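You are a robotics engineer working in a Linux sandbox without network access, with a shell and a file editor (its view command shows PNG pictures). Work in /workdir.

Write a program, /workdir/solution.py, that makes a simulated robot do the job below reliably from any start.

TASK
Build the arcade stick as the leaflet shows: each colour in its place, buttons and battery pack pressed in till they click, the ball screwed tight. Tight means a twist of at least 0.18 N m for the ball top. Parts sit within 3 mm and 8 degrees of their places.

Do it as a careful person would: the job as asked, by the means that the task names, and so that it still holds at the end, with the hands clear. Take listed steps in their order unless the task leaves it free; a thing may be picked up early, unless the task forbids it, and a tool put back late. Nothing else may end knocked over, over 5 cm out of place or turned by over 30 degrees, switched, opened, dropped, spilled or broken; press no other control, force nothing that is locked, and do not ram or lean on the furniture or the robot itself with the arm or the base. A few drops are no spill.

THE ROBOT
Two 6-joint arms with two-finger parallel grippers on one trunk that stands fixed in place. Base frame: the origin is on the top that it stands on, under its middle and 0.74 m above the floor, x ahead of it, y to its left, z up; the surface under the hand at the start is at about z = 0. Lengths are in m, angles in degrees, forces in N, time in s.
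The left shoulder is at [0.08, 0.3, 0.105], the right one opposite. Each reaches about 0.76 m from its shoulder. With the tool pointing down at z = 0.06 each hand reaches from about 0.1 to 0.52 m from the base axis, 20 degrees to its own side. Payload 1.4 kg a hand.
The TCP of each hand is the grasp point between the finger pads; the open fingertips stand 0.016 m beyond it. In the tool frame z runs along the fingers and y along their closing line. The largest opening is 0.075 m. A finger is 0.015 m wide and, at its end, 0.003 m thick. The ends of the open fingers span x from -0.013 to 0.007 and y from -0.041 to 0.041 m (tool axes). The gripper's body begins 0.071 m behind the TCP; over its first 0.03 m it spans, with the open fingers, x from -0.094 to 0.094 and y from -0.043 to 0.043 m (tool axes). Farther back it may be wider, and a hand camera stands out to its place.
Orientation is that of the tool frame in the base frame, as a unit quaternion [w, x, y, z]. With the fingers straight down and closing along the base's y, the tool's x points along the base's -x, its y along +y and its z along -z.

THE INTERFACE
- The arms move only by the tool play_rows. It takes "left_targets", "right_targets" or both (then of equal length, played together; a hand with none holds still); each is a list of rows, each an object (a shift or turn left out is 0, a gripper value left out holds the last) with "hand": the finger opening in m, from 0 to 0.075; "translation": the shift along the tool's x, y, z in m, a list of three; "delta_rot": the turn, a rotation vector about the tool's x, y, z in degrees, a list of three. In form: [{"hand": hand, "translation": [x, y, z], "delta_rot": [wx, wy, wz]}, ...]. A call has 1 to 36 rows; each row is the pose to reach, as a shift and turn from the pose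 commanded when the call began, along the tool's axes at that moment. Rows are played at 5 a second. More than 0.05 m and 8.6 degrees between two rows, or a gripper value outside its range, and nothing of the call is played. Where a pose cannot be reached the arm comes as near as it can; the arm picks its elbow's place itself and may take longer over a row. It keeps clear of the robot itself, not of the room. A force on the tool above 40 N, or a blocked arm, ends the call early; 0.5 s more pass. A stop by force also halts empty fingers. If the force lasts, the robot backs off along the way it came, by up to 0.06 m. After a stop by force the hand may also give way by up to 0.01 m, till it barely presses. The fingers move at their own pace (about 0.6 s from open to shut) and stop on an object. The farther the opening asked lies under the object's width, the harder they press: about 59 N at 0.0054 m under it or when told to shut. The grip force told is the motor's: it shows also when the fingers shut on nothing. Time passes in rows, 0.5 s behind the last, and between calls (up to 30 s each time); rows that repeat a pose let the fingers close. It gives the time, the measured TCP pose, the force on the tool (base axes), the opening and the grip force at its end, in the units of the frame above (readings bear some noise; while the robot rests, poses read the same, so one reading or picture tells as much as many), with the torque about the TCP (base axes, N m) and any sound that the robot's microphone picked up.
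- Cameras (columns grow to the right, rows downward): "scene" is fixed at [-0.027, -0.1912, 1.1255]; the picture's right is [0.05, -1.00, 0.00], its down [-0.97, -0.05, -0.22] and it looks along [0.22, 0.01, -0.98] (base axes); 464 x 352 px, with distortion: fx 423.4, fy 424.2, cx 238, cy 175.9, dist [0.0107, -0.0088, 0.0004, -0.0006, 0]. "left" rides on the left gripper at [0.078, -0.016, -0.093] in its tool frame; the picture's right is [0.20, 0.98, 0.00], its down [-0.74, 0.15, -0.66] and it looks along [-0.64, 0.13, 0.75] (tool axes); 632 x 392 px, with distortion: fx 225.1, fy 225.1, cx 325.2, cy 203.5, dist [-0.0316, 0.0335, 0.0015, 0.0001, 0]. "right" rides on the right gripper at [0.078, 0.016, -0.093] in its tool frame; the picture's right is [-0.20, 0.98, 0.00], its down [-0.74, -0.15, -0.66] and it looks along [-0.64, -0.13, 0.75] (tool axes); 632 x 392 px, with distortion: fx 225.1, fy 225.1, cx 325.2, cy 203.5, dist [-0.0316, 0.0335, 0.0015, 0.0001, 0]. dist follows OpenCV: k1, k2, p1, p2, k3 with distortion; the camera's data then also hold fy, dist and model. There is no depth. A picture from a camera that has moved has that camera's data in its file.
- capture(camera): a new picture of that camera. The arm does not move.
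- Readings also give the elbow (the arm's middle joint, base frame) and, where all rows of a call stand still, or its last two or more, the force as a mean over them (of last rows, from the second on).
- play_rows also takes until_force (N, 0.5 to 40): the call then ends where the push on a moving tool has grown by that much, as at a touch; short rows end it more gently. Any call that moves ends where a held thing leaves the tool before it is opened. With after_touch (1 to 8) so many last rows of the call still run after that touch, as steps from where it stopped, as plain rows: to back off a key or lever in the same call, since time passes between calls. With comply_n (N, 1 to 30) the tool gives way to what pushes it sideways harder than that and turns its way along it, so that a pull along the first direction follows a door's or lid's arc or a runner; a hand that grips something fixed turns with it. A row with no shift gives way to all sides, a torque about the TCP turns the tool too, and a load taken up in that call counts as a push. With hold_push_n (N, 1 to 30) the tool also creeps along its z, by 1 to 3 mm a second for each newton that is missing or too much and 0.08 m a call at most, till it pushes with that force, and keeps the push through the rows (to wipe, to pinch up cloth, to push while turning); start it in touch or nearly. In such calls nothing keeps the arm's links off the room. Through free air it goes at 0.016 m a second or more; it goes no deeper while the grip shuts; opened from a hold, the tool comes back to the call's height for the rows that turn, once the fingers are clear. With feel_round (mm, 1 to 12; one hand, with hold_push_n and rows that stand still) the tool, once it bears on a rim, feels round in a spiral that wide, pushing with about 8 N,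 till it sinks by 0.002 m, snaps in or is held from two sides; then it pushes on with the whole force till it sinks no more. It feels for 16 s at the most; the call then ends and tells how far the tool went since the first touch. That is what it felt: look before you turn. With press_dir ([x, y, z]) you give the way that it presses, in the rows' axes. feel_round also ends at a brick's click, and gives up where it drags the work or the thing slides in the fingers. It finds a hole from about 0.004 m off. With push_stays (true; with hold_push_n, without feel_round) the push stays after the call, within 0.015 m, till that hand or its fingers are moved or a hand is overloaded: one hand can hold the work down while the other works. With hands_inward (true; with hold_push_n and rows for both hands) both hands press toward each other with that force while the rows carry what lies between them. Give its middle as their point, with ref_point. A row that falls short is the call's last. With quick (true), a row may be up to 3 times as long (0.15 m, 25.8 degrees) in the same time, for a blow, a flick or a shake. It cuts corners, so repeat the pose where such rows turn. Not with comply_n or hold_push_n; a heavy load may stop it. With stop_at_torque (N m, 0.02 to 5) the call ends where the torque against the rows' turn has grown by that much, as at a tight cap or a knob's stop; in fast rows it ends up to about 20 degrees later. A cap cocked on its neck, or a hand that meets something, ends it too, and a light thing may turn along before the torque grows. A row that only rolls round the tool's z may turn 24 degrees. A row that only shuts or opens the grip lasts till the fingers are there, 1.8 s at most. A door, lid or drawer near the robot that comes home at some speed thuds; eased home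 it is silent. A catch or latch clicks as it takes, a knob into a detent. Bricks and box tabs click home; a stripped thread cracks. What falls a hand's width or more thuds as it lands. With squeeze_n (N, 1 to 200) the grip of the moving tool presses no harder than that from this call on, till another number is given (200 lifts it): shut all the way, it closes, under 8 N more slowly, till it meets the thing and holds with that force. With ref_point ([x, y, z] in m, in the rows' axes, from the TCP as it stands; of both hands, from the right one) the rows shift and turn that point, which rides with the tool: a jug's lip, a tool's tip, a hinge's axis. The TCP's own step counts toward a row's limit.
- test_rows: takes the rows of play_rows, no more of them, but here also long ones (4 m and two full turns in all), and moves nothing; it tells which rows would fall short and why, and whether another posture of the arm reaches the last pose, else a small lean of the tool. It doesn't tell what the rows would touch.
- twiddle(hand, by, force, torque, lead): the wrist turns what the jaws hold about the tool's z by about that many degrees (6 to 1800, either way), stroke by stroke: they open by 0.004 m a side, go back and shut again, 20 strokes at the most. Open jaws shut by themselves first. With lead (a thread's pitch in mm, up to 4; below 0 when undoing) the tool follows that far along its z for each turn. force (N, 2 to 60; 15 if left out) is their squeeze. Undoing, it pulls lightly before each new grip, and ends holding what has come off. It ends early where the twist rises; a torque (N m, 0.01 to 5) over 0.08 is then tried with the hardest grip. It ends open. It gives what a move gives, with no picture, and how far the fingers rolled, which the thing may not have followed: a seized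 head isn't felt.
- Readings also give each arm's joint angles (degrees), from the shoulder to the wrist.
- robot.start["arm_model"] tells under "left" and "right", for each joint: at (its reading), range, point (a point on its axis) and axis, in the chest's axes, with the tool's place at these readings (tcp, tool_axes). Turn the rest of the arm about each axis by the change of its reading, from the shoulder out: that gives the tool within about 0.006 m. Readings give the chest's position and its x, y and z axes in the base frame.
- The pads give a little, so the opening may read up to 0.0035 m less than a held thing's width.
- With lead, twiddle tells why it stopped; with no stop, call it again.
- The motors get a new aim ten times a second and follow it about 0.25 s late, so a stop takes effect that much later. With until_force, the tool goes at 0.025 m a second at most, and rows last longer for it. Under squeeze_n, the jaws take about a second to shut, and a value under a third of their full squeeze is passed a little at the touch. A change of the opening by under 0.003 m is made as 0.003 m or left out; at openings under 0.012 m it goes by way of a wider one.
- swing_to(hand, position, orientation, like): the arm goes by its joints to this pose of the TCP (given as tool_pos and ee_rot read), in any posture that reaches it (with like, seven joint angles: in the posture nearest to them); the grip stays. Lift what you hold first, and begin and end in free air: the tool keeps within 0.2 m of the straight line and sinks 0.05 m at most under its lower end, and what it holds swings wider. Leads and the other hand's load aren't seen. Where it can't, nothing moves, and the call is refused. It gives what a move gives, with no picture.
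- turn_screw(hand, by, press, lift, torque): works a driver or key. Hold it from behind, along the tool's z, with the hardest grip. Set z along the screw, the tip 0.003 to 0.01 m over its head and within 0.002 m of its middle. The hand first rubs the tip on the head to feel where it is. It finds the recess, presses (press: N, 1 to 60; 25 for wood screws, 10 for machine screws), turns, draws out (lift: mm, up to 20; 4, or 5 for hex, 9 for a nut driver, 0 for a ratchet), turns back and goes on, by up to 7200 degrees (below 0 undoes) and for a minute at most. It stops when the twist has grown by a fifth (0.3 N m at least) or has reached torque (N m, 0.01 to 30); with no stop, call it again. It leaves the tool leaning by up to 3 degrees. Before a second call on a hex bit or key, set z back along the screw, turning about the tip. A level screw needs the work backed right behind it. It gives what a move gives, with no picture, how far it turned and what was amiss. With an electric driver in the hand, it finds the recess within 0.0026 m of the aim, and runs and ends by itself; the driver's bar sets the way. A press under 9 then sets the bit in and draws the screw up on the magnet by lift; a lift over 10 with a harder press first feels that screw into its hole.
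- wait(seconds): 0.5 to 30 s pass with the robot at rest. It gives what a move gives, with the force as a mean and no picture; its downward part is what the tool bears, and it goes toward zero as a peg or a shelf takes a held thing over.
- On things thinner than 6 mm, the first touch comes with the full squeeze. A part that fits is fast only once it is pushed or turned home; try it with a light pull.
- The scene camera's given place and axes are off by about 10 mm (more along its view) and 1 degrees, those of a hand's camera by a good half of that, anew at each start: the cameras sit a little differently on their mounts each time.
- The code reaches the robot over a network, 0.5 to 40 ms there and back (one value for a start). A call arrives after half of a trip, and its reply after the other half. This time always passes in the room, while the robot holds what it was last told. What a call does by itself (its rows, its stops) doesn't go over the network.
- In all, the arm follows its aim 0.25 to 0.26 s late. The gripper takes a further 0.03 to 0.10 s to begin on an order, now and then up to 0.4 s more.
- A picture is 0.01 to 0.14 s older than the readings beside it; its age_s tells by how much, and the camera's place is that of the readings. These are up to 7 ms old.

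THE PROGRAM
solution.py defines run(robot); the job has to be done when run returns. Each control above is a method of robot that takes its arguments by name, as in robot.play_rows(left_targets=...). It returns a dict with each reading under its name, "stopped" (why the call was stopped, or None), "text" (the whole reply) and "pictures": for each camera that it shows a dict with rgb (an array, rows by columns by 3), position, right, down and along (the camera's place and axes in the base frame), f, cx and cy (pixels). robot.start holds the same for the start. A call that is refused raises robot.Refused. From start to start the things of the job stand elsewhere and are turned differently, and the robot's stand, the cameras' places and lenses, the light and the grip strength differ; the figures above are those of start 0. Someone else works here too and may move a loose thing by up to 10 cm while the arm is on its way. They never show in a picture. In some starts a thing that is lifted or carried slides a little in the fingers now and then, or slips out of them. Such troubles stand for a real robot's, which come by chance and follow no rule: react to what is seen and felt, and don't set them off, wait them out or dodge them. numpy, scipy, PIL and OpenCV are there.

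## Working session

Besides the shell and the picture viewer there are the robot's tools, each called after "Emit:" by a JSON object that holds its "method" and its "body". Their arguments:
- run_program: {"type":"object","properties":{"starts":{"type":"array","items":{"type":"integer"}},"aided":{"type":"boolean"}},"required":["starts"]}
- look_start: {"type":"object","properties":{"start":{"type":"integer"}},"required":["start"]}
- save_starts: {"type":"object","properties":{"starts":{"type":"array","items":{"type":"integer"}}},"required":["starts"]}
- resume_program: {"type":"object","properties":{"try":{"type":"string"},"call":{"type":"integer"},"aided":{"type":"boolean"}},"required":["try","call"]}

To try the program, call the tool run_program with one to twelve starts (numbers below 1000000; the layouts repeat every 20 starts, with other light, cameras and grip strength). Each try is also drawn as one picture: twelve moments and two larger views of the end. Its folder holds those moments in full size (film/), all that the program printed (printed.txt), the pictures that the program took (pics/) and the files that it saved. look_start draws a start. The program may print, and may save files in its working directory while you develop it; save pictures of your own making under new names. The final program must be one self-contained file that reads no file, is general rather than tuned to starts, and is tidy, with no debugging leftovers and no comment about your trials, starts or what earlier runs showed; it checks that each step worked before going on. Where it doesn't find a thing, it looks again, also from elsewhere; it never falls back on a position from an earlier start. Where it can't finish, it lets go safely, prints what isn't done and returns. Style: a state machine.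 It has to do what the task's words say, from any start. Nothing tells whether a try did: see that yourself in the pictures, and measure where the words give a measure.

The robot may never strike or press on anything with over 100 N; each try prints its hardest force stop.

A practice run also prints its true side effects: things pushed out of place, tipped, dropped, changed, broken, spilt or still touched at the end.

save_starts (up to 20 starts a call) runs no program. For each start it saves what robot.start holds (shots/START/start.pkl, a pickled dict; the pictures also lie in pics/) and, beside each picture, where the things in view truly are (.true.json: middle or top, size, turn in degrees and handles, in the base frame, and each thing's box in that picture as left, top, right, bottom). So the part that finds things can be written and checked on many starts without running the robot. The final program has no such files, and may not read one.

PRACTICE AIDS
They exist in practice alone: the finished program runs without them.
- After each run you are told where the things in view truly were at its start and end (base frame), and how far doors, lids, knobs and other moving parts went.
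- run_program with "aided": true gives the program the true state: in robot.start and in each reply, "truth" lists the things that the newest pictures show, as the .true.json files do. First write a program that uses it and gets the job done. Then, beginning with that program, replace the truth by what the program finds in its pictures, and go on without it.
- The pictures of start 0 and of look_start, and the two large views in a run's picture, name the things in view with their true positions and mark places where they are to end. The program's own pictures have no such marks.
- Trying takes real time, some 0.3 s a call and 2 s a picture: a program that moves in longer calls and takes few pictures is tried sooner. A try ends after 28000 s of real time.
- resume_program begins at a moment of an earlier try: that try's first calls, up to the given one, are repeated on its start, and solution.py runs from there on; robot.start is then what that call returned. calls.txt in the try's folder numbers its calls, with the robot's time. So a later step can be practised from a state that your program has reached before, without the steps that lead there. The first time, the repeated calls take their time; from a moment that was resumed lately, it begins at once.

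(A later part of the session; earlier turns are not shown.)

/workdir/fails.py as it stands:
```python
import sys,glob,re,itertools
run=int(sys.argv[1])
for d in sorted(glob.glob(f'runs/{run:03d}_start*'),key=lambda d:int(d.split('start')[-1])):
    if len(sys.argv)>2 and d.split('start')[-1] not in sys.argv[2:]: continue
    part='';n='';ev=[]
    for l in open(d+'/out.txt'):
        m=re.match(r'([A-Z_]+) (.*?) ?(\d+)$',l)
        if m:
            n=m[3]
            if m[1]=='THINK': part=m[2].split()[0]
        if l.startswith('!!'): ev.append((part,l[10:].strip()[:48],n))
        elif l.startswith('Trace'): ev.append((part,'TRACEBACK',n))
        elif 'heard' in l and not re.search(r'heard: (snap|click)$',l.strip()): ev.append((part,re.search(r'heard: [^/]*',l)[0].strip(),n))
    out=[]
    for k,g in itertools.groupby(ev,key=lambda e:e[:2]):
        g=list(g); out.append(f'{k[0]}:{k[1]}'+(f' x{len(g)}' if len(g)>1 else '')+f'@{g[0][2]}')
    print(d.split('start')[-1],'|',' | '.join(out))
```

```bash
cd /workdir && python fails.py 033; ls runs | tail -15; wc -l src/*.py; cat runs/033_start2221/out.txt | head -150
```

```text
2018 | 
2038 | 
2056 | start:it does not go in@447
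2062 | yellow:not where it was@115 | yellow:set down for a new grasp@143 | pink:set down for a new grasp@388 | sleeve:it does not go in@607
2087 | purple:it does not go in@308 | select:it does not go in@423
2108 | 
2130 | purple:it does not go in@311
2151 | orange:set down for a new grasp@257 | battery:heard: thud@441 | battery:stopped in row 6 (right hand): the held thing le@441 | battery:dropped@445 | battery:it lies otherwise@453 | battery:set down for a new grasp x2@471 | start:it does not go in@614 | sleeve:heard: thud@682 | sleeve:stopped in row 8 (left hand): the held thing lef@682 | sleeve:dropped@686 | sleeve:set down for a new grasp@703
2164 | 
2185 | yellow:set down for a new grasp@142 | blue:gone from under the hand@233 | blue:not where it was@238
2200 | purple:it does not go in@314
2221 | blue:heard: thud@200 | blue:stopped in row 9 (right hand): the held thing le@200 | blue:dropped@204 | blue:set down for a new grasp x3@235 | purple:gone from between the fingers@422 | pink:heard: thud@482 | pink:stopped in row 14 (right hand): the held thing l@482 | pink:dropped@487 | pink:the fingers met something@497 | pink:set down for a new grasp x3@520 | battery:stopped in row 5 (right hand): the held thing le@625 | battery:dropped@630 | battery:heard: thud@656 | battery:stopped in row 6 (right hand): the held thing le@656 | battery:dropped@660 | battery:set down for a new grasp x13@692 | start:it does not go in@1222
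032_start1183
032_start1206
032_start1229
033_start2018
033_start2038
033_start2056
033_start2062
033_start2087
033_start2108
033_start2130
033_start2151
033_start2164
033_start2185
033_start2200
033_start2221
    49 src/dev.py
   135 src/s1.py
   216 src/s2.py
   501 src/s3.py
   289 src/s4.py
    89 src/s5.py
   235 src/s6.py
   161 src/s7.py
   559 src/s8.py
    30 src/x1.py
    16 src/x2.py
    75 src/x3.py
    16 src/x4.py
     8 src/x5.py
    21 src/x6.py
    12 src/x7.py
    16 src/x8.py
     6 src/x9.py
  2434 total
PREPARE  0
overview [ 251.49 -226.02] -90.1 316 0.88
overview [ 251.5  -226.05] -90.1 331 0.89
elbow room [0.06, np.float64(0.255)]
CALIBRATE  21
overview [ 251.49 -225.97] -90.1 328 0.89
cal right 6 [ 7.91  3.51 -1.7 ] [-0.51 -0.43  0.24  2.88  2.7  -1.73]
overview [ 251.48 -225.98] -90.1 330 0.9
cal left 6 [12.28 -1.97 -2.18] [ 1.2   0.51  0.27  1.64 -0.27  1.09]
SURVEY  72
CHOOSE  72
THINK red button 72
  plan right True tumble 0 tilt 0 lean 0 cost 0.1 yaw -40 [-39.   8. 121.  48.  87.   2.] [ 254.38 -449.09]
APPROACH  78
   locate [0.83 0.14 0.11 0.89 0.38 0.23] [141, 25, 19, 150, 64, 44] [-1.63  1.47  0.  ]
STRADDLE  81
   locate [0.81 0.17 0.33 0.85 0.4  0.39] [133, 28, 55, 141, 64, 65] [0.38 0.65 0.01]
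   table 1.3 push 12.2
TAKE  84
   locate [0.82 0.23 0.69 0.87 0.33 0.38] [134, 33, 113, 141, 49, 62] [-0.31  0.11 -0.01]
   take [-0.05 -0.55 -0.86  0.   -0.31 -0.05]
   opening 32.7
BRING  92
   held [-2.29 -0.13 -0.47  0.    0.28  0.  ] 92 0.84
   case [-0.69 -0.25 -0.35 -0.05  0.21  0.07] 275 0.97
ALIGN  96
   held [ 0.11 -0.18 -0.2  -0.01  0.12  0.  ] 100 0.91
   case [ 1.02  0.3  -0.48  0.08 -0.15 -0.11] 238 0.92
   align [-0.59 -0.07 -0.4   0.14  0.01 -0.13] 102
INSERT  102
   insert gap -0.7 push 0.0 [ 0.82  0.1   0.73 -0.09  0.41  0.23]
LET_GO  103
PRESS  105
   case [ 0.4  -0.53  0.89 -0.03 -0.01 -0.19] 256 0.89
   press gap 1.1 push 9.3 [ 0.4  -0.26 -1.18  0.01  0.37 -0.01]
   [110 play_rows] heard: snap
   press gap -0.1 push 14.1 [ 0.02  0.31  0.05  0.05  0.25 -0.01]
CHOOSE  112
THINK yellow button 112
  plan right True tumble 0 tilt 0 lean 0 cost 0.7 yaw 150 [ 85.  26.  98.  53.  87. -64.] [142.83  49.69]
APPROACH  115
   locate [0.76 0.06 0.1  0.73 0.11 0.17] [128, 14, 21, 122, 30, 35] [ 1.58  0.49 -0.  ]
STRADDLE  118
   locate [0.73 0.29 0.41 0.73 0.36 0.41] [120, 48, 68, 120, 58, 68] [ 0.83 -0.46  0.02]
   table 4.0 push 11.5
TAKE  122
   locate [0.64 0.24 0.34 0.87 0.25 0.37] [103, 36, 55, 141, 35, 61] [-1.57  0.76  0.01]
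   take [ 2.22 -0.05  0.91  0.16 -0.22  0.2 ]
   opening 32.9
BRING  128
   held [ 1.09 -0.23  0.66 -0.04 -0.2  -0.  ] 84 0.81
   case [-0.65  1.51 -0.6  -0.17  0.16  0.18] 247 0.95
ALIGN  132
   held [-0.34 -0.11  0.74 -0.01 -0.34 -0.  ] 95 0.93
   case [ 0.31 -0.6  -0.04 -0.01  0.13 -0.03] 221 0.93
   align [-0.46  0.65  0.38 -0.18 -0.11 -0.21] 138
INSERT  138
   insert gap 1.3 push 4.4 [ 0.2   0.47 -1.28 -0.07  0.13  0.27]
LET_GO  139
PRESS  141
   case [ 1.04 -0.48  0.9  -0.13 -0.11 -0.13] 252 0.92
   press gap 1.0 push 7.8 [ 0.91  0.79 -1.04  0.02  0.59  0.14]
   [146 play_rows] heard: snap
   press gap -0.5 push 14.0 [0.99 0.76 0.47 0.19 0.57 0.24]
CHOOSE  148
THINK green button 148
  plan right True tumble 0 tilt 0 lean 0 cost 1.5 yaw 30 [-43.  13. 115.  49.  87. -72.] [ 253.8  -532.22]
APPROACH  151
   locate [0.8  0.05 0.05 0.88 0.16 0.17] [136, 20, 20, 148, 34, 43] [-1.48  2.8   0.01]
STRADDLE  154
   locate [0.77 0.22 0.31 0.8  0.3  0.38] [127, 36, 51, 131, 50, 63] [-0.05 -0.08  0.02]
   table 2.5 push 10.1
TAKE  157
   locate [0.79 0.25 0.3  0.88 0.27 0.4 ] [126, 34, 48, 141, 35, 64] [ 0.08  0.67 -0.02]
   take [ 1.19 -1.43  0.8  -0.26  0.03  0.21]
   opening 32.7
BRING  167
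   held [-0.08 -0.11 -0.31 -0.03  0.11  0.  ] 74 0.73
   case [-1.33  0.78 -0.66  0.11 -0.16  0.32] 256 0.98
ALIGN  171
   held [-0.29 -0.15  0.14 -0.07  0.31  0.  ] 94 0.92
   case [ 1.44  0.33 -0.13  0.07  0.07 -0.3 ] 204 0.91
   align [-0.26 -0.32 -0.5   0.02 -0.06 -0.19] 175
INSERT  175
   insert gap -0.2 push 4.1 [ 0.13  0.84  0.21 -0.62 -0.24  0.29]
LET_GO  176
PRESS  178
   case [-0.53 -1.15  0.27 -0.17 -0.05  0.07] 241 0.9
   [182 play_rows] heard: snap
   press gap 0.5 push 10.3 [ 0.5   2.23 -0.43 -0.53  0.1   0.15]
CHOOSE  184
THINK blue button 184
  plan right True tumble 0 tilt 0 lean 0 cost 3.0 yaw 60 [ 77. -12. 140.  49.  87.  19.] [  90.6  -145.59]
APPROACH  187
   locate [0.79 0.07 0.06 0.84 0.12 0.11] [133, 17, 20, 141, 26, 41] [2.28 0.75 0.01]
STRADDLE  190
   locate [0.79 0.3  0.3  0.84 0.31 0.25] [129, 50, 49, 138, 51, 42] [ 0.49 -0.36  0.01]
   table 1.6 push 17.5
TAKE  194
   locate [0.82 0.17 0.28 0.89 0.35 0.34] [133, 25, 45, 144, 52, 56] [0.12 0.49 0.  ]
   take [-0.75  0.24 -0.71  0.1   0.13  0.12]
   opening 32.7
BRING  200
   [203 play_rows] heard: thud / stopped in row 9 (right hand): the held thing left the tool; the commanded pose is now the measured one
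blue button: stopped in row 9 (right hand): the held thing left the tool; the commanded pose is now the measured one
!! FAILED stopped in row 9 (right hand): the held thing left the tool; the commanded pose is now the measured one
RECOVER  204
LOST  204
blue button: dropped
!! FAILED dropped
SEARCH  205
THINK blue button 208
  plan right False tumble 117 tilt 20 lean -17 cost 34.7 yaw -159 [ 71.   7. 132.  63.  82.  53.] [  64.57 -160.07]
APPROACH  216
   locate [0.56 0.58 0.15 0.62 0.63 0.42] [90, 93, 30, 100, 101, 74] [-0.79 -2.59  0.  ]
STRADDLE  219
   locate [0.52 0.56 0.19 0.59 0.39 0.36] [76, 81, 30, 86, 60, 56] [ 0.05 -0.16  0.01]
   table 3.8 push 14.7
TAKE  222
   locate [0.49 0.21 0.18 0.55 0.27 0.34] [86, 37, 28, 97, 42, 52] [-1.55  0.61 -0.  ]
   take [-0.32 -2.41 -3.15 -0.54  0.38 -0.27]
   opening 32.7
SET_DOWN  235
  rest (np.float64(0.3), array([ 220., -530.]), 'tilt 32', array([-34.,  25., 101.,  71., 119., -26.]))
blue button: set down for a new grasp
!! FAILED set down for a new grasp
THINK blue button 245
  plan right False tumble 117 tilt -30 lean -10 cost 1.0 yaw 161 [-61. -11. 142.  17.  74. -40.] [ 215.42 -539.74]
APPROACH  248
   locate [0.77 0.78 0.02 0.71 0.68 0.4 ] [145, 146, 12, 135, 128, 75] [ 6.97  0.57 -0.  ]
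STRADDLE  251
   locate [0.78 0.33 0.32 0.7  0.54 0.52] [145, 61, 60, 131, 100, 98] [-0.48 -0.45  0.02]
   table 2.2 push 16.4
TAKE  255
   locate [0.74 0.37 0.33 0.78 0.32 0.34] [126, 64, 58, 132, 56, 59] [-0.71 -0.21 -0.04]
   take [ 1.08  0.36 -1.04 -0.18 -0.24 -0.25]
   opening 32.4
SET_DOWN  261
  rest (np.float64(1.0), array([ 220., -510.]), 'tilt 38', array([-26.,  20., 110.,  69., 121., -46.]))
blue button: set down for a new grasp
!! FAILED set down for a new grasp
THINK blue button 270
  plan right False tumble 78 tilt -30 lean -17 cost 3.7 yaw -158 [-68. -11. 142.  29.  57. -89.] [ 211.33 -521.76]
APPROACH  272
   locate [0.81 0.05 0.06 0.81 0.08 0.07] [136, 25, 27, 137, 37, 33] [6.05 1.26 0.06]
STRADDLE  275
   locate [0.76 0.28 0.28 0.75 0.66 0.41] [129, 48, 46, 128, 118, 70] [0.02 0.01 0.06]
   table 2.7 push 16.8
TAKE  278
   locate [0.42 0.26 0.23 0.45 0.35 0.33] [72, 44, 39, 78, 58, 55] [-2.02 -0.7  -0.02]
```

```bash
cd /workdir && awk '/THINK battery/{f=1} f' runs/033_start2221/out.txt | grep -v "^   locate" | cut -c1-170 | head -230
```

```text
THINK battery pack 610
  plan right True tumble 0 tilt 0 lean 0 cost 0.4 yaw -60 [-24.  46.  65.  66.  87.  37.] [ 464.51 -447.49]
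APPROACH  613
STRADDLE  616
   table 2.5 push 9.2
TAKE  625
   take [-1.38  0.39 -1.08 -0.01  0.07  0.6 ]
   opening 35.6
   [629 play_rows] stopped in row 5 (right hand): the held thing left the tool; the commanded pose is now the measured one
battery pack: stopped in row 5 (right hand): the held thing left the tool; the commanded pose is now the measured one
!! FAILED stopped in row 5 (right hand): the held thing left the tool; the commanded pose is now the measured one
RECOVER  630
LOST  630
battery pack: dropped
!! FAILED dropped
SEARCH  631
THINK battery pack 634
  plan right True tumble 0 tilt 10 lean 0 cost 6.2 yaw -55 [-21.  39.  76.  54.  93.  35.] [ 473.85 -450.19]
APPROACH  637
STRADDLE  640
   table 2.3 push 7.8
TAKE  645
   take [ 0.56 -0.68 -1.09 -0.2   0.25  0.06]
   opening 35.6
BRING  656
   [659 play_rows] heard: thud / stopped in row 6 (right hand): the held thing left the tool; the commanded pose is now the measured one
battery pack: stopped in row 6 (right hand): the held thing left the tool; the commanded pose is now the measured one
!! FAILED stopped in row 6 (right hand): the held thing left the tool; the commanded pose is now the measured one
RECOVER  660
LOST  660
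battery pack: dropped
!! FAILED dropped
SEARCH  661
THINK battery pack 664
  plan right False tumble 81 tilt -30 lean 10 cost 4.0 yaw -125 [-29.  39.  78.  68.  57. -82.] [ 437.22 -449.83]
APPROACH  668
STRADDLE  672
   table 2.4 push 8.1
TAKE  676
   take [ 2.82  0.52 -1.93  0.35 -0.91  0.13]
   opening 65.9
SET_DOWN  692
  rest (np.float64(1.0), array([100.,  70.]), 'tilt 40', array([ 62.,  18., 113.,  42.,  46.,  93.]))
battery pack: set down for a new grasp
!! FAILED set down for a new grasp
THINK battery pack 702
  plan right False tumble 0 tilt 0 lean 10 cost 7.0 yaw 68 [80. 33. 88. 55. 77. 13.] [98.18 72.67]
APPROACH  709
STRADDLE  713
   table 5.0 push 10.7
TAKE  718
   take [ 0.38  0.7   0.32  0.11 -0.03 -0.12]
   opening 36.5
SET_DOWN  726
  rest (np.float64(0.0), array([120., -10.]), 'tilt -0', array([ 75.,  16., 100.,  63.,  77.,  -4.]))
battery pack: set down for a new grasp
!! FAILED set down for a new grasp
THINK battery pack 735
  plan left False tumble 0 tilt 0 lean 0 cost 0.5 yaw -99 [ 82.  21. 103.  53.  90. -17.] [120.27 -10.26]
APPROACH  746
STRADDLE  750
   table 1.9 push 8.8
TAKE  753
   take [ 1.34  0.58  0.69  0.05 -0.12  0.07]
   opening 35.6
SET_DOWN  759
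  rest (np.float64(0.1), array([120., -10.]), 'tilt -0', array([80., 18., 94., 65., 90., -0.]))
battery pack: set down for a new grasp
!! FAILED set down for a new grasp
THINK battery pack 768
  plan left False tumble 0 tilt 0 lean 0 cost 0.1 yaw -80 [ 80.  21. 103.  53.  90.  -0.] [120.37  -8.97]
APPROACH  784
STRADDLE  787
   table 1.6 push 8.1
TAKE  792
   take [-0.63  0.21 -0.07 -0.16  0.06  0.06]
   opening 35.6
SET_DOWN  800
  rest (np.float64(0.1), array([120., -10.]), 'tilt 0', array([80., 19., 94., 65., 90., -0.]))
battery pack: set down for a new grasp
!! FAILED set down for a new grasp
THINK battery pack 809
  plan left False tumble 0 tilt 0 lean 0 cost 0.1 yaw -80 [ 80.  21. 103.  53.  90.   0.] [119.85  -7.92]
APPROACH  825
STRADDLE  828
   table 1.7 push 9.1
TAKE  831
   take [-0.06 -0.25 -1.43 -0.06  0.29 -0.01]
   opening 35.6
SET_DOWN  836
  rest (np.float64(0.1), array([120., -10.]), 'tilt 0', array([80., 18., 94., 65., 90., -0.]))
battery pack: set down for a new grasp
!! FAILED set down for a new grasp
THINK battery pack 845
  plan left False tumble 0 tilt 0 lean 0 cost 0.1 yaw -80 [ 80.  21. 104.  53.  90.  -0.] [119.18  -6.22]
APPROACH  861
STRADDLE  864
   table 1.7 push 8.4
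TAKE  867
   take [ 0.87 -0.56  0.5   0.15 -0.14  0.18]
   opening 35.6
SET_DOWN  873
  rest (np.float64(0.1), array([120., -10.]), 'tilt -0', array([80., 18., 94., 65., 90., -0.]))
battery pack: set down for a new grasp
!! FAILED set down for a new grasp
THINK battery pack 882
  plan left False tumble 0 tilt 0 lean 0 cost 0.1 yaw -80 [ 80.  22. 103.  53.  90.  -0.] [121.36  -9.29]
APPROACH  898
STRADDLE  901
   table 1.6 push 11.0
TAKE  904
   take [ 0.21 -0.55 -0.18  0.01  0.04  0.27]
   opening 35.6
SET_DOWN  910
  rest (np.float64(0.1), array([120., -10.]), 'tilt 0', array([80., 18., 94., 65., 90., -0.]))
battery pack: set down for a new grasp
!! FAILED set down for a new grasp
THINK battery pack 919
  plan left False tumble 0 tilt 0 lean 0 cost 0.1 yaw -80 [ 80.  21. 103.  53.  90.  -0.] [120.36  -8.04]
APPROACH  935
STRADDLE  938
   table 1.5 push 10.7
TAKE  941
   take [ 0.24 -0.32 -0.22  0.02  0.2   0.25]
   opening 35.6
SET_DOWN  946
  rest (np.float64(0.1), array([120., -10.]), 'tilt 0', array([80., 18., 94., 65., 90., -0.]))
battery pack: set down for a new grasp
!! FAILED set down for a new grasp
THINK battery pack 955
  plan left False tumble 0 tilt 0 lean 0 cost 0.1 yaw -80 [ 80.  21. 104.  53.  90.   0.] [118.42  -5.29]
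APPROACH  971
STRADDLE  974
   table 1.6 push 9.3
TAKE  979
   take [ 0.62 -0.43  0.26 -0.    0.04 -0.13]
   opening 35.6
SET_DOWN  985
  rest (np.float64(0.1), array([120., -10.]), 'tilt 0', array([80., 18., 94., 65., 90., -0.]))
battery pack: set down for a new grasp
!! FAILED set down for a new grasp
THINK battery pack 994
  plan left False tumble 0 tilt 0 lean 0 cost 0.1 yaw -80 [ 80.  22. 103.  53.  90.   0.] [119.81  -9.95]
APPROACH  1010
STRADDLE  1013
   table 1.6 push 9.1
TAKE  1019
   take [-0.2  -1.1   0.09  0.12  0.27 -0.07]
   opening 35.6
SET_DOWN  1024
  rest (np.float64(0.1), array([120., -10.]), 'tilt 0', array([80., 18., 94., 65., 90., -0.]))
battery pack: set down for a new grasp
!! FAILED set down for a new grasp
THINK battery pack 1033
  plan left False tumble 0 tilt 0 lean 0 cost 0.1 yaw -80 [ 80.  21. 103.  53.  90.   0.] [119.47  -9.4 ]
APPROACH  1049
STRADDLE  1052
   table 1.8 push 9.1
TAKE  1055
   take [ 0.22 -0.68  0.19 -0.03 -0.28  0.15]
   opening 35.6
SET_DOWN  1060
  rest (np.float64(0.1), array([120., -10.]), 'tilt -0', array([80., 19., 94., 66., 90., -0.]))
battery pack: set down for a new grasp
!! FAILED set down for a new grasp
THINK battery pack 1069
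  plan left False tumble 0 tilt 0 lean 0 cost 0.1 yaw -80 [ 80.  21. 103.  53.  90.   0.] [120.23  -8.08]
APPROACH  1085
STRADDLE  1088
   table 1.4 push 10.0
TAKE  1091
   take [ 0.98 -1.28 -0.02  0.05 -0.37 -0.06]
   opening 35.6
SET_DOWN  1099
  rest (np.float64(0.1), array([120., -10.]), 'tilt -0', array([80., 19., 94., 66., 90., -0.]))
battery pack: set down for a new grasp
!! FAILED set down for a new grasp
THINK battery pack 1108
  plan left False tumble 0 tilt 0 lean 0 cost 0.1 yaw -80 [ 80.  21. 103.  53.  90.   0.] [119.82  -8.86]
APPROACH  1124
STRADDLE  1127
   table 1.3 push 10.5
TAKE  1132
   take [-0.38 -1.66 -0.72  0.11  0.27 -0.14]
   opening 35.6
SET_DOWN  1139
  rest (np.float64(0.1), array([120., -10.]), 'tilt 0', array([80., 18., 94., 65., 90., -0.]))
battery pack: set down for a new grasp
!! FAILED set down for a new grasp
GIVE_UP  1148
CHOOSE  1148
THINK select button 1148
  plan right True tumble 0 tilt 0 lean 0 cost 0.1 yaw -30 [-34.  35.  84.  58.  87.  -2.] [ 372.05 -505.62]
APPROACH  1157
STRADDLE  1160
   table 2.8 push 9.6
TAKE  1168
   take [-1.89 -0.07  0.73 -0.11 -0.31  0.05]
   opening 26.7
BRING  1172
   held [ 0.16 -0.3  -0.29 -0.01 -0.02  0.  ] 71 0.89
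   case [2.09 0.22 1.23 0.19 0.11 0.13] 224 0.98
ALIGN  1176
   held [-0.08 -0.2  -0.08  0.03  0.21  0.  ] 70 0.88
   case [ 1.02 -0.18 -0.74  0.04 -0.05 -0.12] 182 0.94
   align [-0.6  -1.05  0.19 -0.23 -0.21  0.24] 1185
INSERT  1185
   insert gap 1.7 push 0.8 [ 0.04  0.91 -1.65 -0.09 -0.11  0.35]
LET_GO  1186
PRESS  1188
   case [-0.31 -0.69  1.26 -0.01  0.04  0.01] 188 0.96
   press gap 0.3 push 9.1 [ 2.22 -0.57 -0.33 -0.02  0.58  0.1 ]
   [1194 play_rows] heard: snap
   press gap -0.7 push 13.2 [ 2.33 -0.75  0.64 -0.13  0.36  0.11]
CHOOSE  1196
THINK start button 1196
  plan right True tumble 0 tilt 0 lean 0 cost 0.0 yaw -20 [-23.  27.  96.  54.  87.  -2.] [ 373.22 -434.42]
APPROACH  1199
STRADDLE  1202
   table 1.6 push 8.0
TAKE  1205
   take [ 0.36  0.66  1.02  0.12 -0.22 -0.07]
   opening 27.0
BRING  1211
   held [ 4.6  -0.3   0.41  0.04 -0.02  0.  ] 61 0.77
   case [-0.56  1.44 -0.57  0.23  0.11  0.21] 253 0.89
ALIGN  1215
   held [-0.3  -0.34  0.23  0.07  0.09  0.  ] 60 0.75
   case [ 1.14 -0.21 -0.4  -0.12  0.01 -0.37] 229 0.87
   align [ 0.57  0.56 -0.99  0.13  0.09  0.08] 1222
```

```bash
cd /workdir && cat src/s7.py
```

```text
# ---------------------------------------------------------------- planning

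TILTS = (0, 10, -10, 20, -20, 30, -30)
LEANS = (10, -10, 17, -17)
HOVER = 0.055        # of the fingertips above the table, for a look at a part
MARGINS = (8 * MM, 3 * MM)   # by which the hand may stray from a pose without meeting the robot
DETOUR = 25          # the cost of setting a part down on the way
CROWDED = 120        # a cost at which the hand would meet something


@dataclass
class Stance:
    """A way to hold a part that stands at a place; the lower the cost, the better."""
    cost: float
    arm: Arm
    kind: Kind
    place: np.ndarray
    grasp: np.ndarray
    poses: list          # of the tool, highest first
    verdicts: dict = field(default_factory=dict)   # whether it is in reach, by margin


def by_stroke(stances):
    """The stances, best first, with a cost added to those from which the wrist cannot turn far."""
    free = np.array([yaw_of(stance.place) for stance in stances if stance.cost < DETOUR])
    for stance in stances:
        stance.cost += 8 * max(0, 9 - np.sum(np.abs(wrap(free - yaw_of(stance.place))) < 85))
    return sorted(stances, key=lambda stance: stance.cost)


class Planner:
    """Chooses the arm and the way of holding a part."""

    def __init__(self, bench, part, kind, thing=None):
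        self.bench, self.part, self.kind = bench, part, kind
        self.table, self.panel = bench.clearance(but=thing), bench.clearance(shaft=part.kind in HOLES)

    def stances(self, arm, places, grasp, heights, opening, clearance, drawback):
        """The stances, best first, with the fingertips going between two heights."""
        found = []
        for place in places:
            poses = [with_tips_at(place @ grasp, height) for height in heights]
            joints = [arm.joints_for(pose) for pose in poses]
            room = min(joint_room(q) for q in joints)
            if room > 2 and all(arm.allows(q) for q in joints) and arm.allows(arm.eased_at(arm.above(arm.stance(joints[0])))):
                cost = clearance.of_arm(arm, joints, opening) + max(0, 8 - room) + abs(joints[-1][5]) / 100
                cost += sum(8 * np.exp(-(angle_between(pose, poses[-1]) / 20) ** 2)
                            for pose in self.part.shunned if apart(pose, poses[-1]) < 0.04)
                found.append(Stance(cost + drawback(joints[-1], place), arm, self.kind, place, grasp, poses))
        return sorted(found, key=lambda stance: stance.cost)

    def on_table(self, arm, places, grasp):
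        def hidden(q, place):
            middle = place[None, :3, 3] + [0, 0, self.kind.waist / 2]
            return 10 * self.bench.behind_case(arm.tool_at(q) @ arm.mount, middle, 0.01)[0]

        return self.stances(arm, places, grasp, (HOVER, 0), self.kind.width + BERTH, self.table, hidden)

    def on_panel(self, arm, grasp):
        part, kind, case, landmarks = self.part, self.part.kind, self.bench.case, self.bench.landmarks()

        def blind(q, _):
            return 12 * max(0, 0.5 - self.bench.in_sight(arm, q, landmarks).mean())

        entry = (case @ part.entry)[2, 3] + kind.tips
        heights = entry + 0.012, max(entry - STAGES[kind][-1] * MM, PANEL_HEIGHT + 0.005)
        stances = self.stances(arm, kind.turned(level(case @ part.home, 0)), grasp, heights, kind.width + RELEASE, self.panel, blind)
        return by_stroke(stances) if kind is BALL else stances

    def takers(self):
        """For each arm that can put the part in its place, the least cost of that and the tilt of the grasp."""
        kind, found = self.part.kind, {}
        for arm, tilt in itertools.product(self.bench.workers, TILTS[:1 if kind is BALL else 5]):
            if found.get(arm, (CROWDED,))[0] > 0.3 * abs(tilt):
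                for fit in self.on_panel(arm, kind.grasp(tilt))[:1]:
                    found[arm] = min(found.get(arm, (np.inf,)), (fit.cost + 0.3 * abs(tilt), tilt))
        return found

    @property
    def least_cost(self):
        return min((cost for cost, _ in self.takers.values()), default=0)

    def first_in_reach(self, stances, margins=MARGINS):
        """The best of the stances that the robot finds clear of itself, with the first margin that allows one."""
        for margin, stance in itertools.product(margins, stances[:8]):
            if stance.cost < CROWDED and margin not in stance.verdicts:
                stance.verdicts[margin] = self.in_reach(stance, margin)
            if stance.verdicts.get(margin):
                return stance
        return None

    def in_reach(self, stance, margin):
        arm, (highest, lowest) = stance.arm, stance.poses
        if arm is not self.bench.busy:
            self.bench.call_up(arm)
        if self.bench.held is None and abs(arm.opening - self.kind.width - BERTH) > 4 * MM:
            arm.grip(self.kind.width + BERTH)
        corners = [shift(x, y) @ pose for pose in (highest, shift(z=-0.008 - margin) @ lowest)
                   for x, y in margin * np.array([(1, 0), (0, 1), (-1, 0), (0, -1)])]
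        joints = [np.clip(arm.joints_for(pose), JOINT_LOW + 0.1, JOINT_HIGH - 0.1) for pose in corners]
        lead_in = np.linspace([arm.q, READY], [READY, READY + joints[0] * [1, 0, 0, 0, 0, 1]], 4)[1:]
        return arm.passes([*lead_in[:, 0], *lead_in[:, 1], *joints])

    def pick(self, place):
        """The best stance for taking the part up, and whether it can be taken home in that grasp."""
        bench, kind, places = self.bench, self.kind, self.kind.turned(level(place, 0))
        offers = []   # cost, stances for taking it up, and those for putting it home if there are any
        for tilt, lean in [(tilt, 0) for tilt in TILTS] + list(itertools.product(TILTS, LEANS)):
            cheapest = min((offer[0] for offer in offers), default=np.inf)
            if cheapest < 0.3 * abs(tilt) + (DETOUR if lean else 3) and self.best_of(offers, MARGINS[:1]):
                break
            for arm, flip in itertools.product(bench.workers, (0, 180) if kind.tumble else (0,)):
                grasp = turn("z", flip) @ kind.grasp(tilt, lean)
                picks = self.on_table(arm, places, grasp)
                if picks:
                    awkward = 30 + 60 * grasp[0, 2] if kind.tumble else abs(tilt) * (0.6 if kind is COVER else 0.3)
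                    cost = picks[0].cost + awkward + abs(lean) * 0.3 + (arm is not bench.busy)
                    fits = [] if lean or kind.tumble or (kind is BALL and tilt) else self.on_panel(arm, grasp)
                    offers.append((cost + DETOUR, picks, None))
                    offers += [(cost + fit.cost - self.least_cost, picks, fits) for fit in fits[:1]]
        return self.best_of(offers, MARGINS) or (None, False)

    def salvage(self, place):
        """The best stance for taking the part off the panel."""
        heights, places = PANEL_HEIGHT + np.array([HOVER, 0.005]), self.kind.turned(level(place, PANEL_HEIGHT))
        stances = [stance for arm in self.bench.workers for tilt in TILTS[:5] for stance in self.stances(
            arm, places, self.kind.grasp(tilt), heights, self.kind.width + WIDE_BERTH, self.table, lambda *_: 0.3 * abs(tilt))]
        return self.first_in_reach(sorted(stances, key=lambda stance: stance.cost))

    def best_of(self, offers, margins):
        for margin, (_, picks, fits) in itertools.product(margins, sorted(offers, key=lambda offer: offer[0])[:12]):
            pick = self.first_in_reach(picks, [margin])
            if pick and (self.first_in_reach(fits, [margin]) if fits else self.rest(pick.arm, self.kind.righted(pick.grasp))):
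                return pick, bool(fits)
        return None

    def fit(self, arm, grasp):
        """The best stance for putting the part in its place."""
        return self.first_in_reach(self.on_panel(arm, grasp))

    def rest(self, giver, grasp):
        """A stance for setting the part down on free table, from where an arm can take it home."""
        bench, kind = self.bench, self.part.kind
        spots = bench.spots[self.table.free(bench.spots, kind.radius + 0.02) & (bench.spots[:, 0] > 0.08)][::2]
        tries, offers = [], []
        for taker, (cost, tilt) in self.takers.items():
            reaches = [np.linalg.norm(spots[:, :2] - arm.foot[:2, 3], axis=1) for arm in (giver, taker)]
            awkward = np.maximum(np.abs(reaches[0] - 0.31), np.abs(reaches[1] - 0.3))
            tries += [(30 * how + cost - self.least_cost, taker, tilt, spot) for how, spot in zip(awkward, spots)]
        for how, taker, tilt, spot in sorted(tries, key=lambda entry: entry[0])[:150]:
            places = [shift(*spot[:2]) @ turn("z", yaw) for yaw in range(0, 360, 20)]
            for drop in self.on_table(giver, places, grasp)[:3 if kind is PACK else 1]:
                picks = self.on_table(taker, kind.turned(drop.place) if kind is PACK else places, kind.grasp(tilt))
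                if picks:
                    offers.append((drop.cost + picks[0].cost + how + (taker is not giver), drop))
            if sum(cost < 12 for cost, _ in offers) > 7:
                break
        return self.first_in_reach([drop for _, drop in sorted(offers, key=lambda offer: offer[0])])
```

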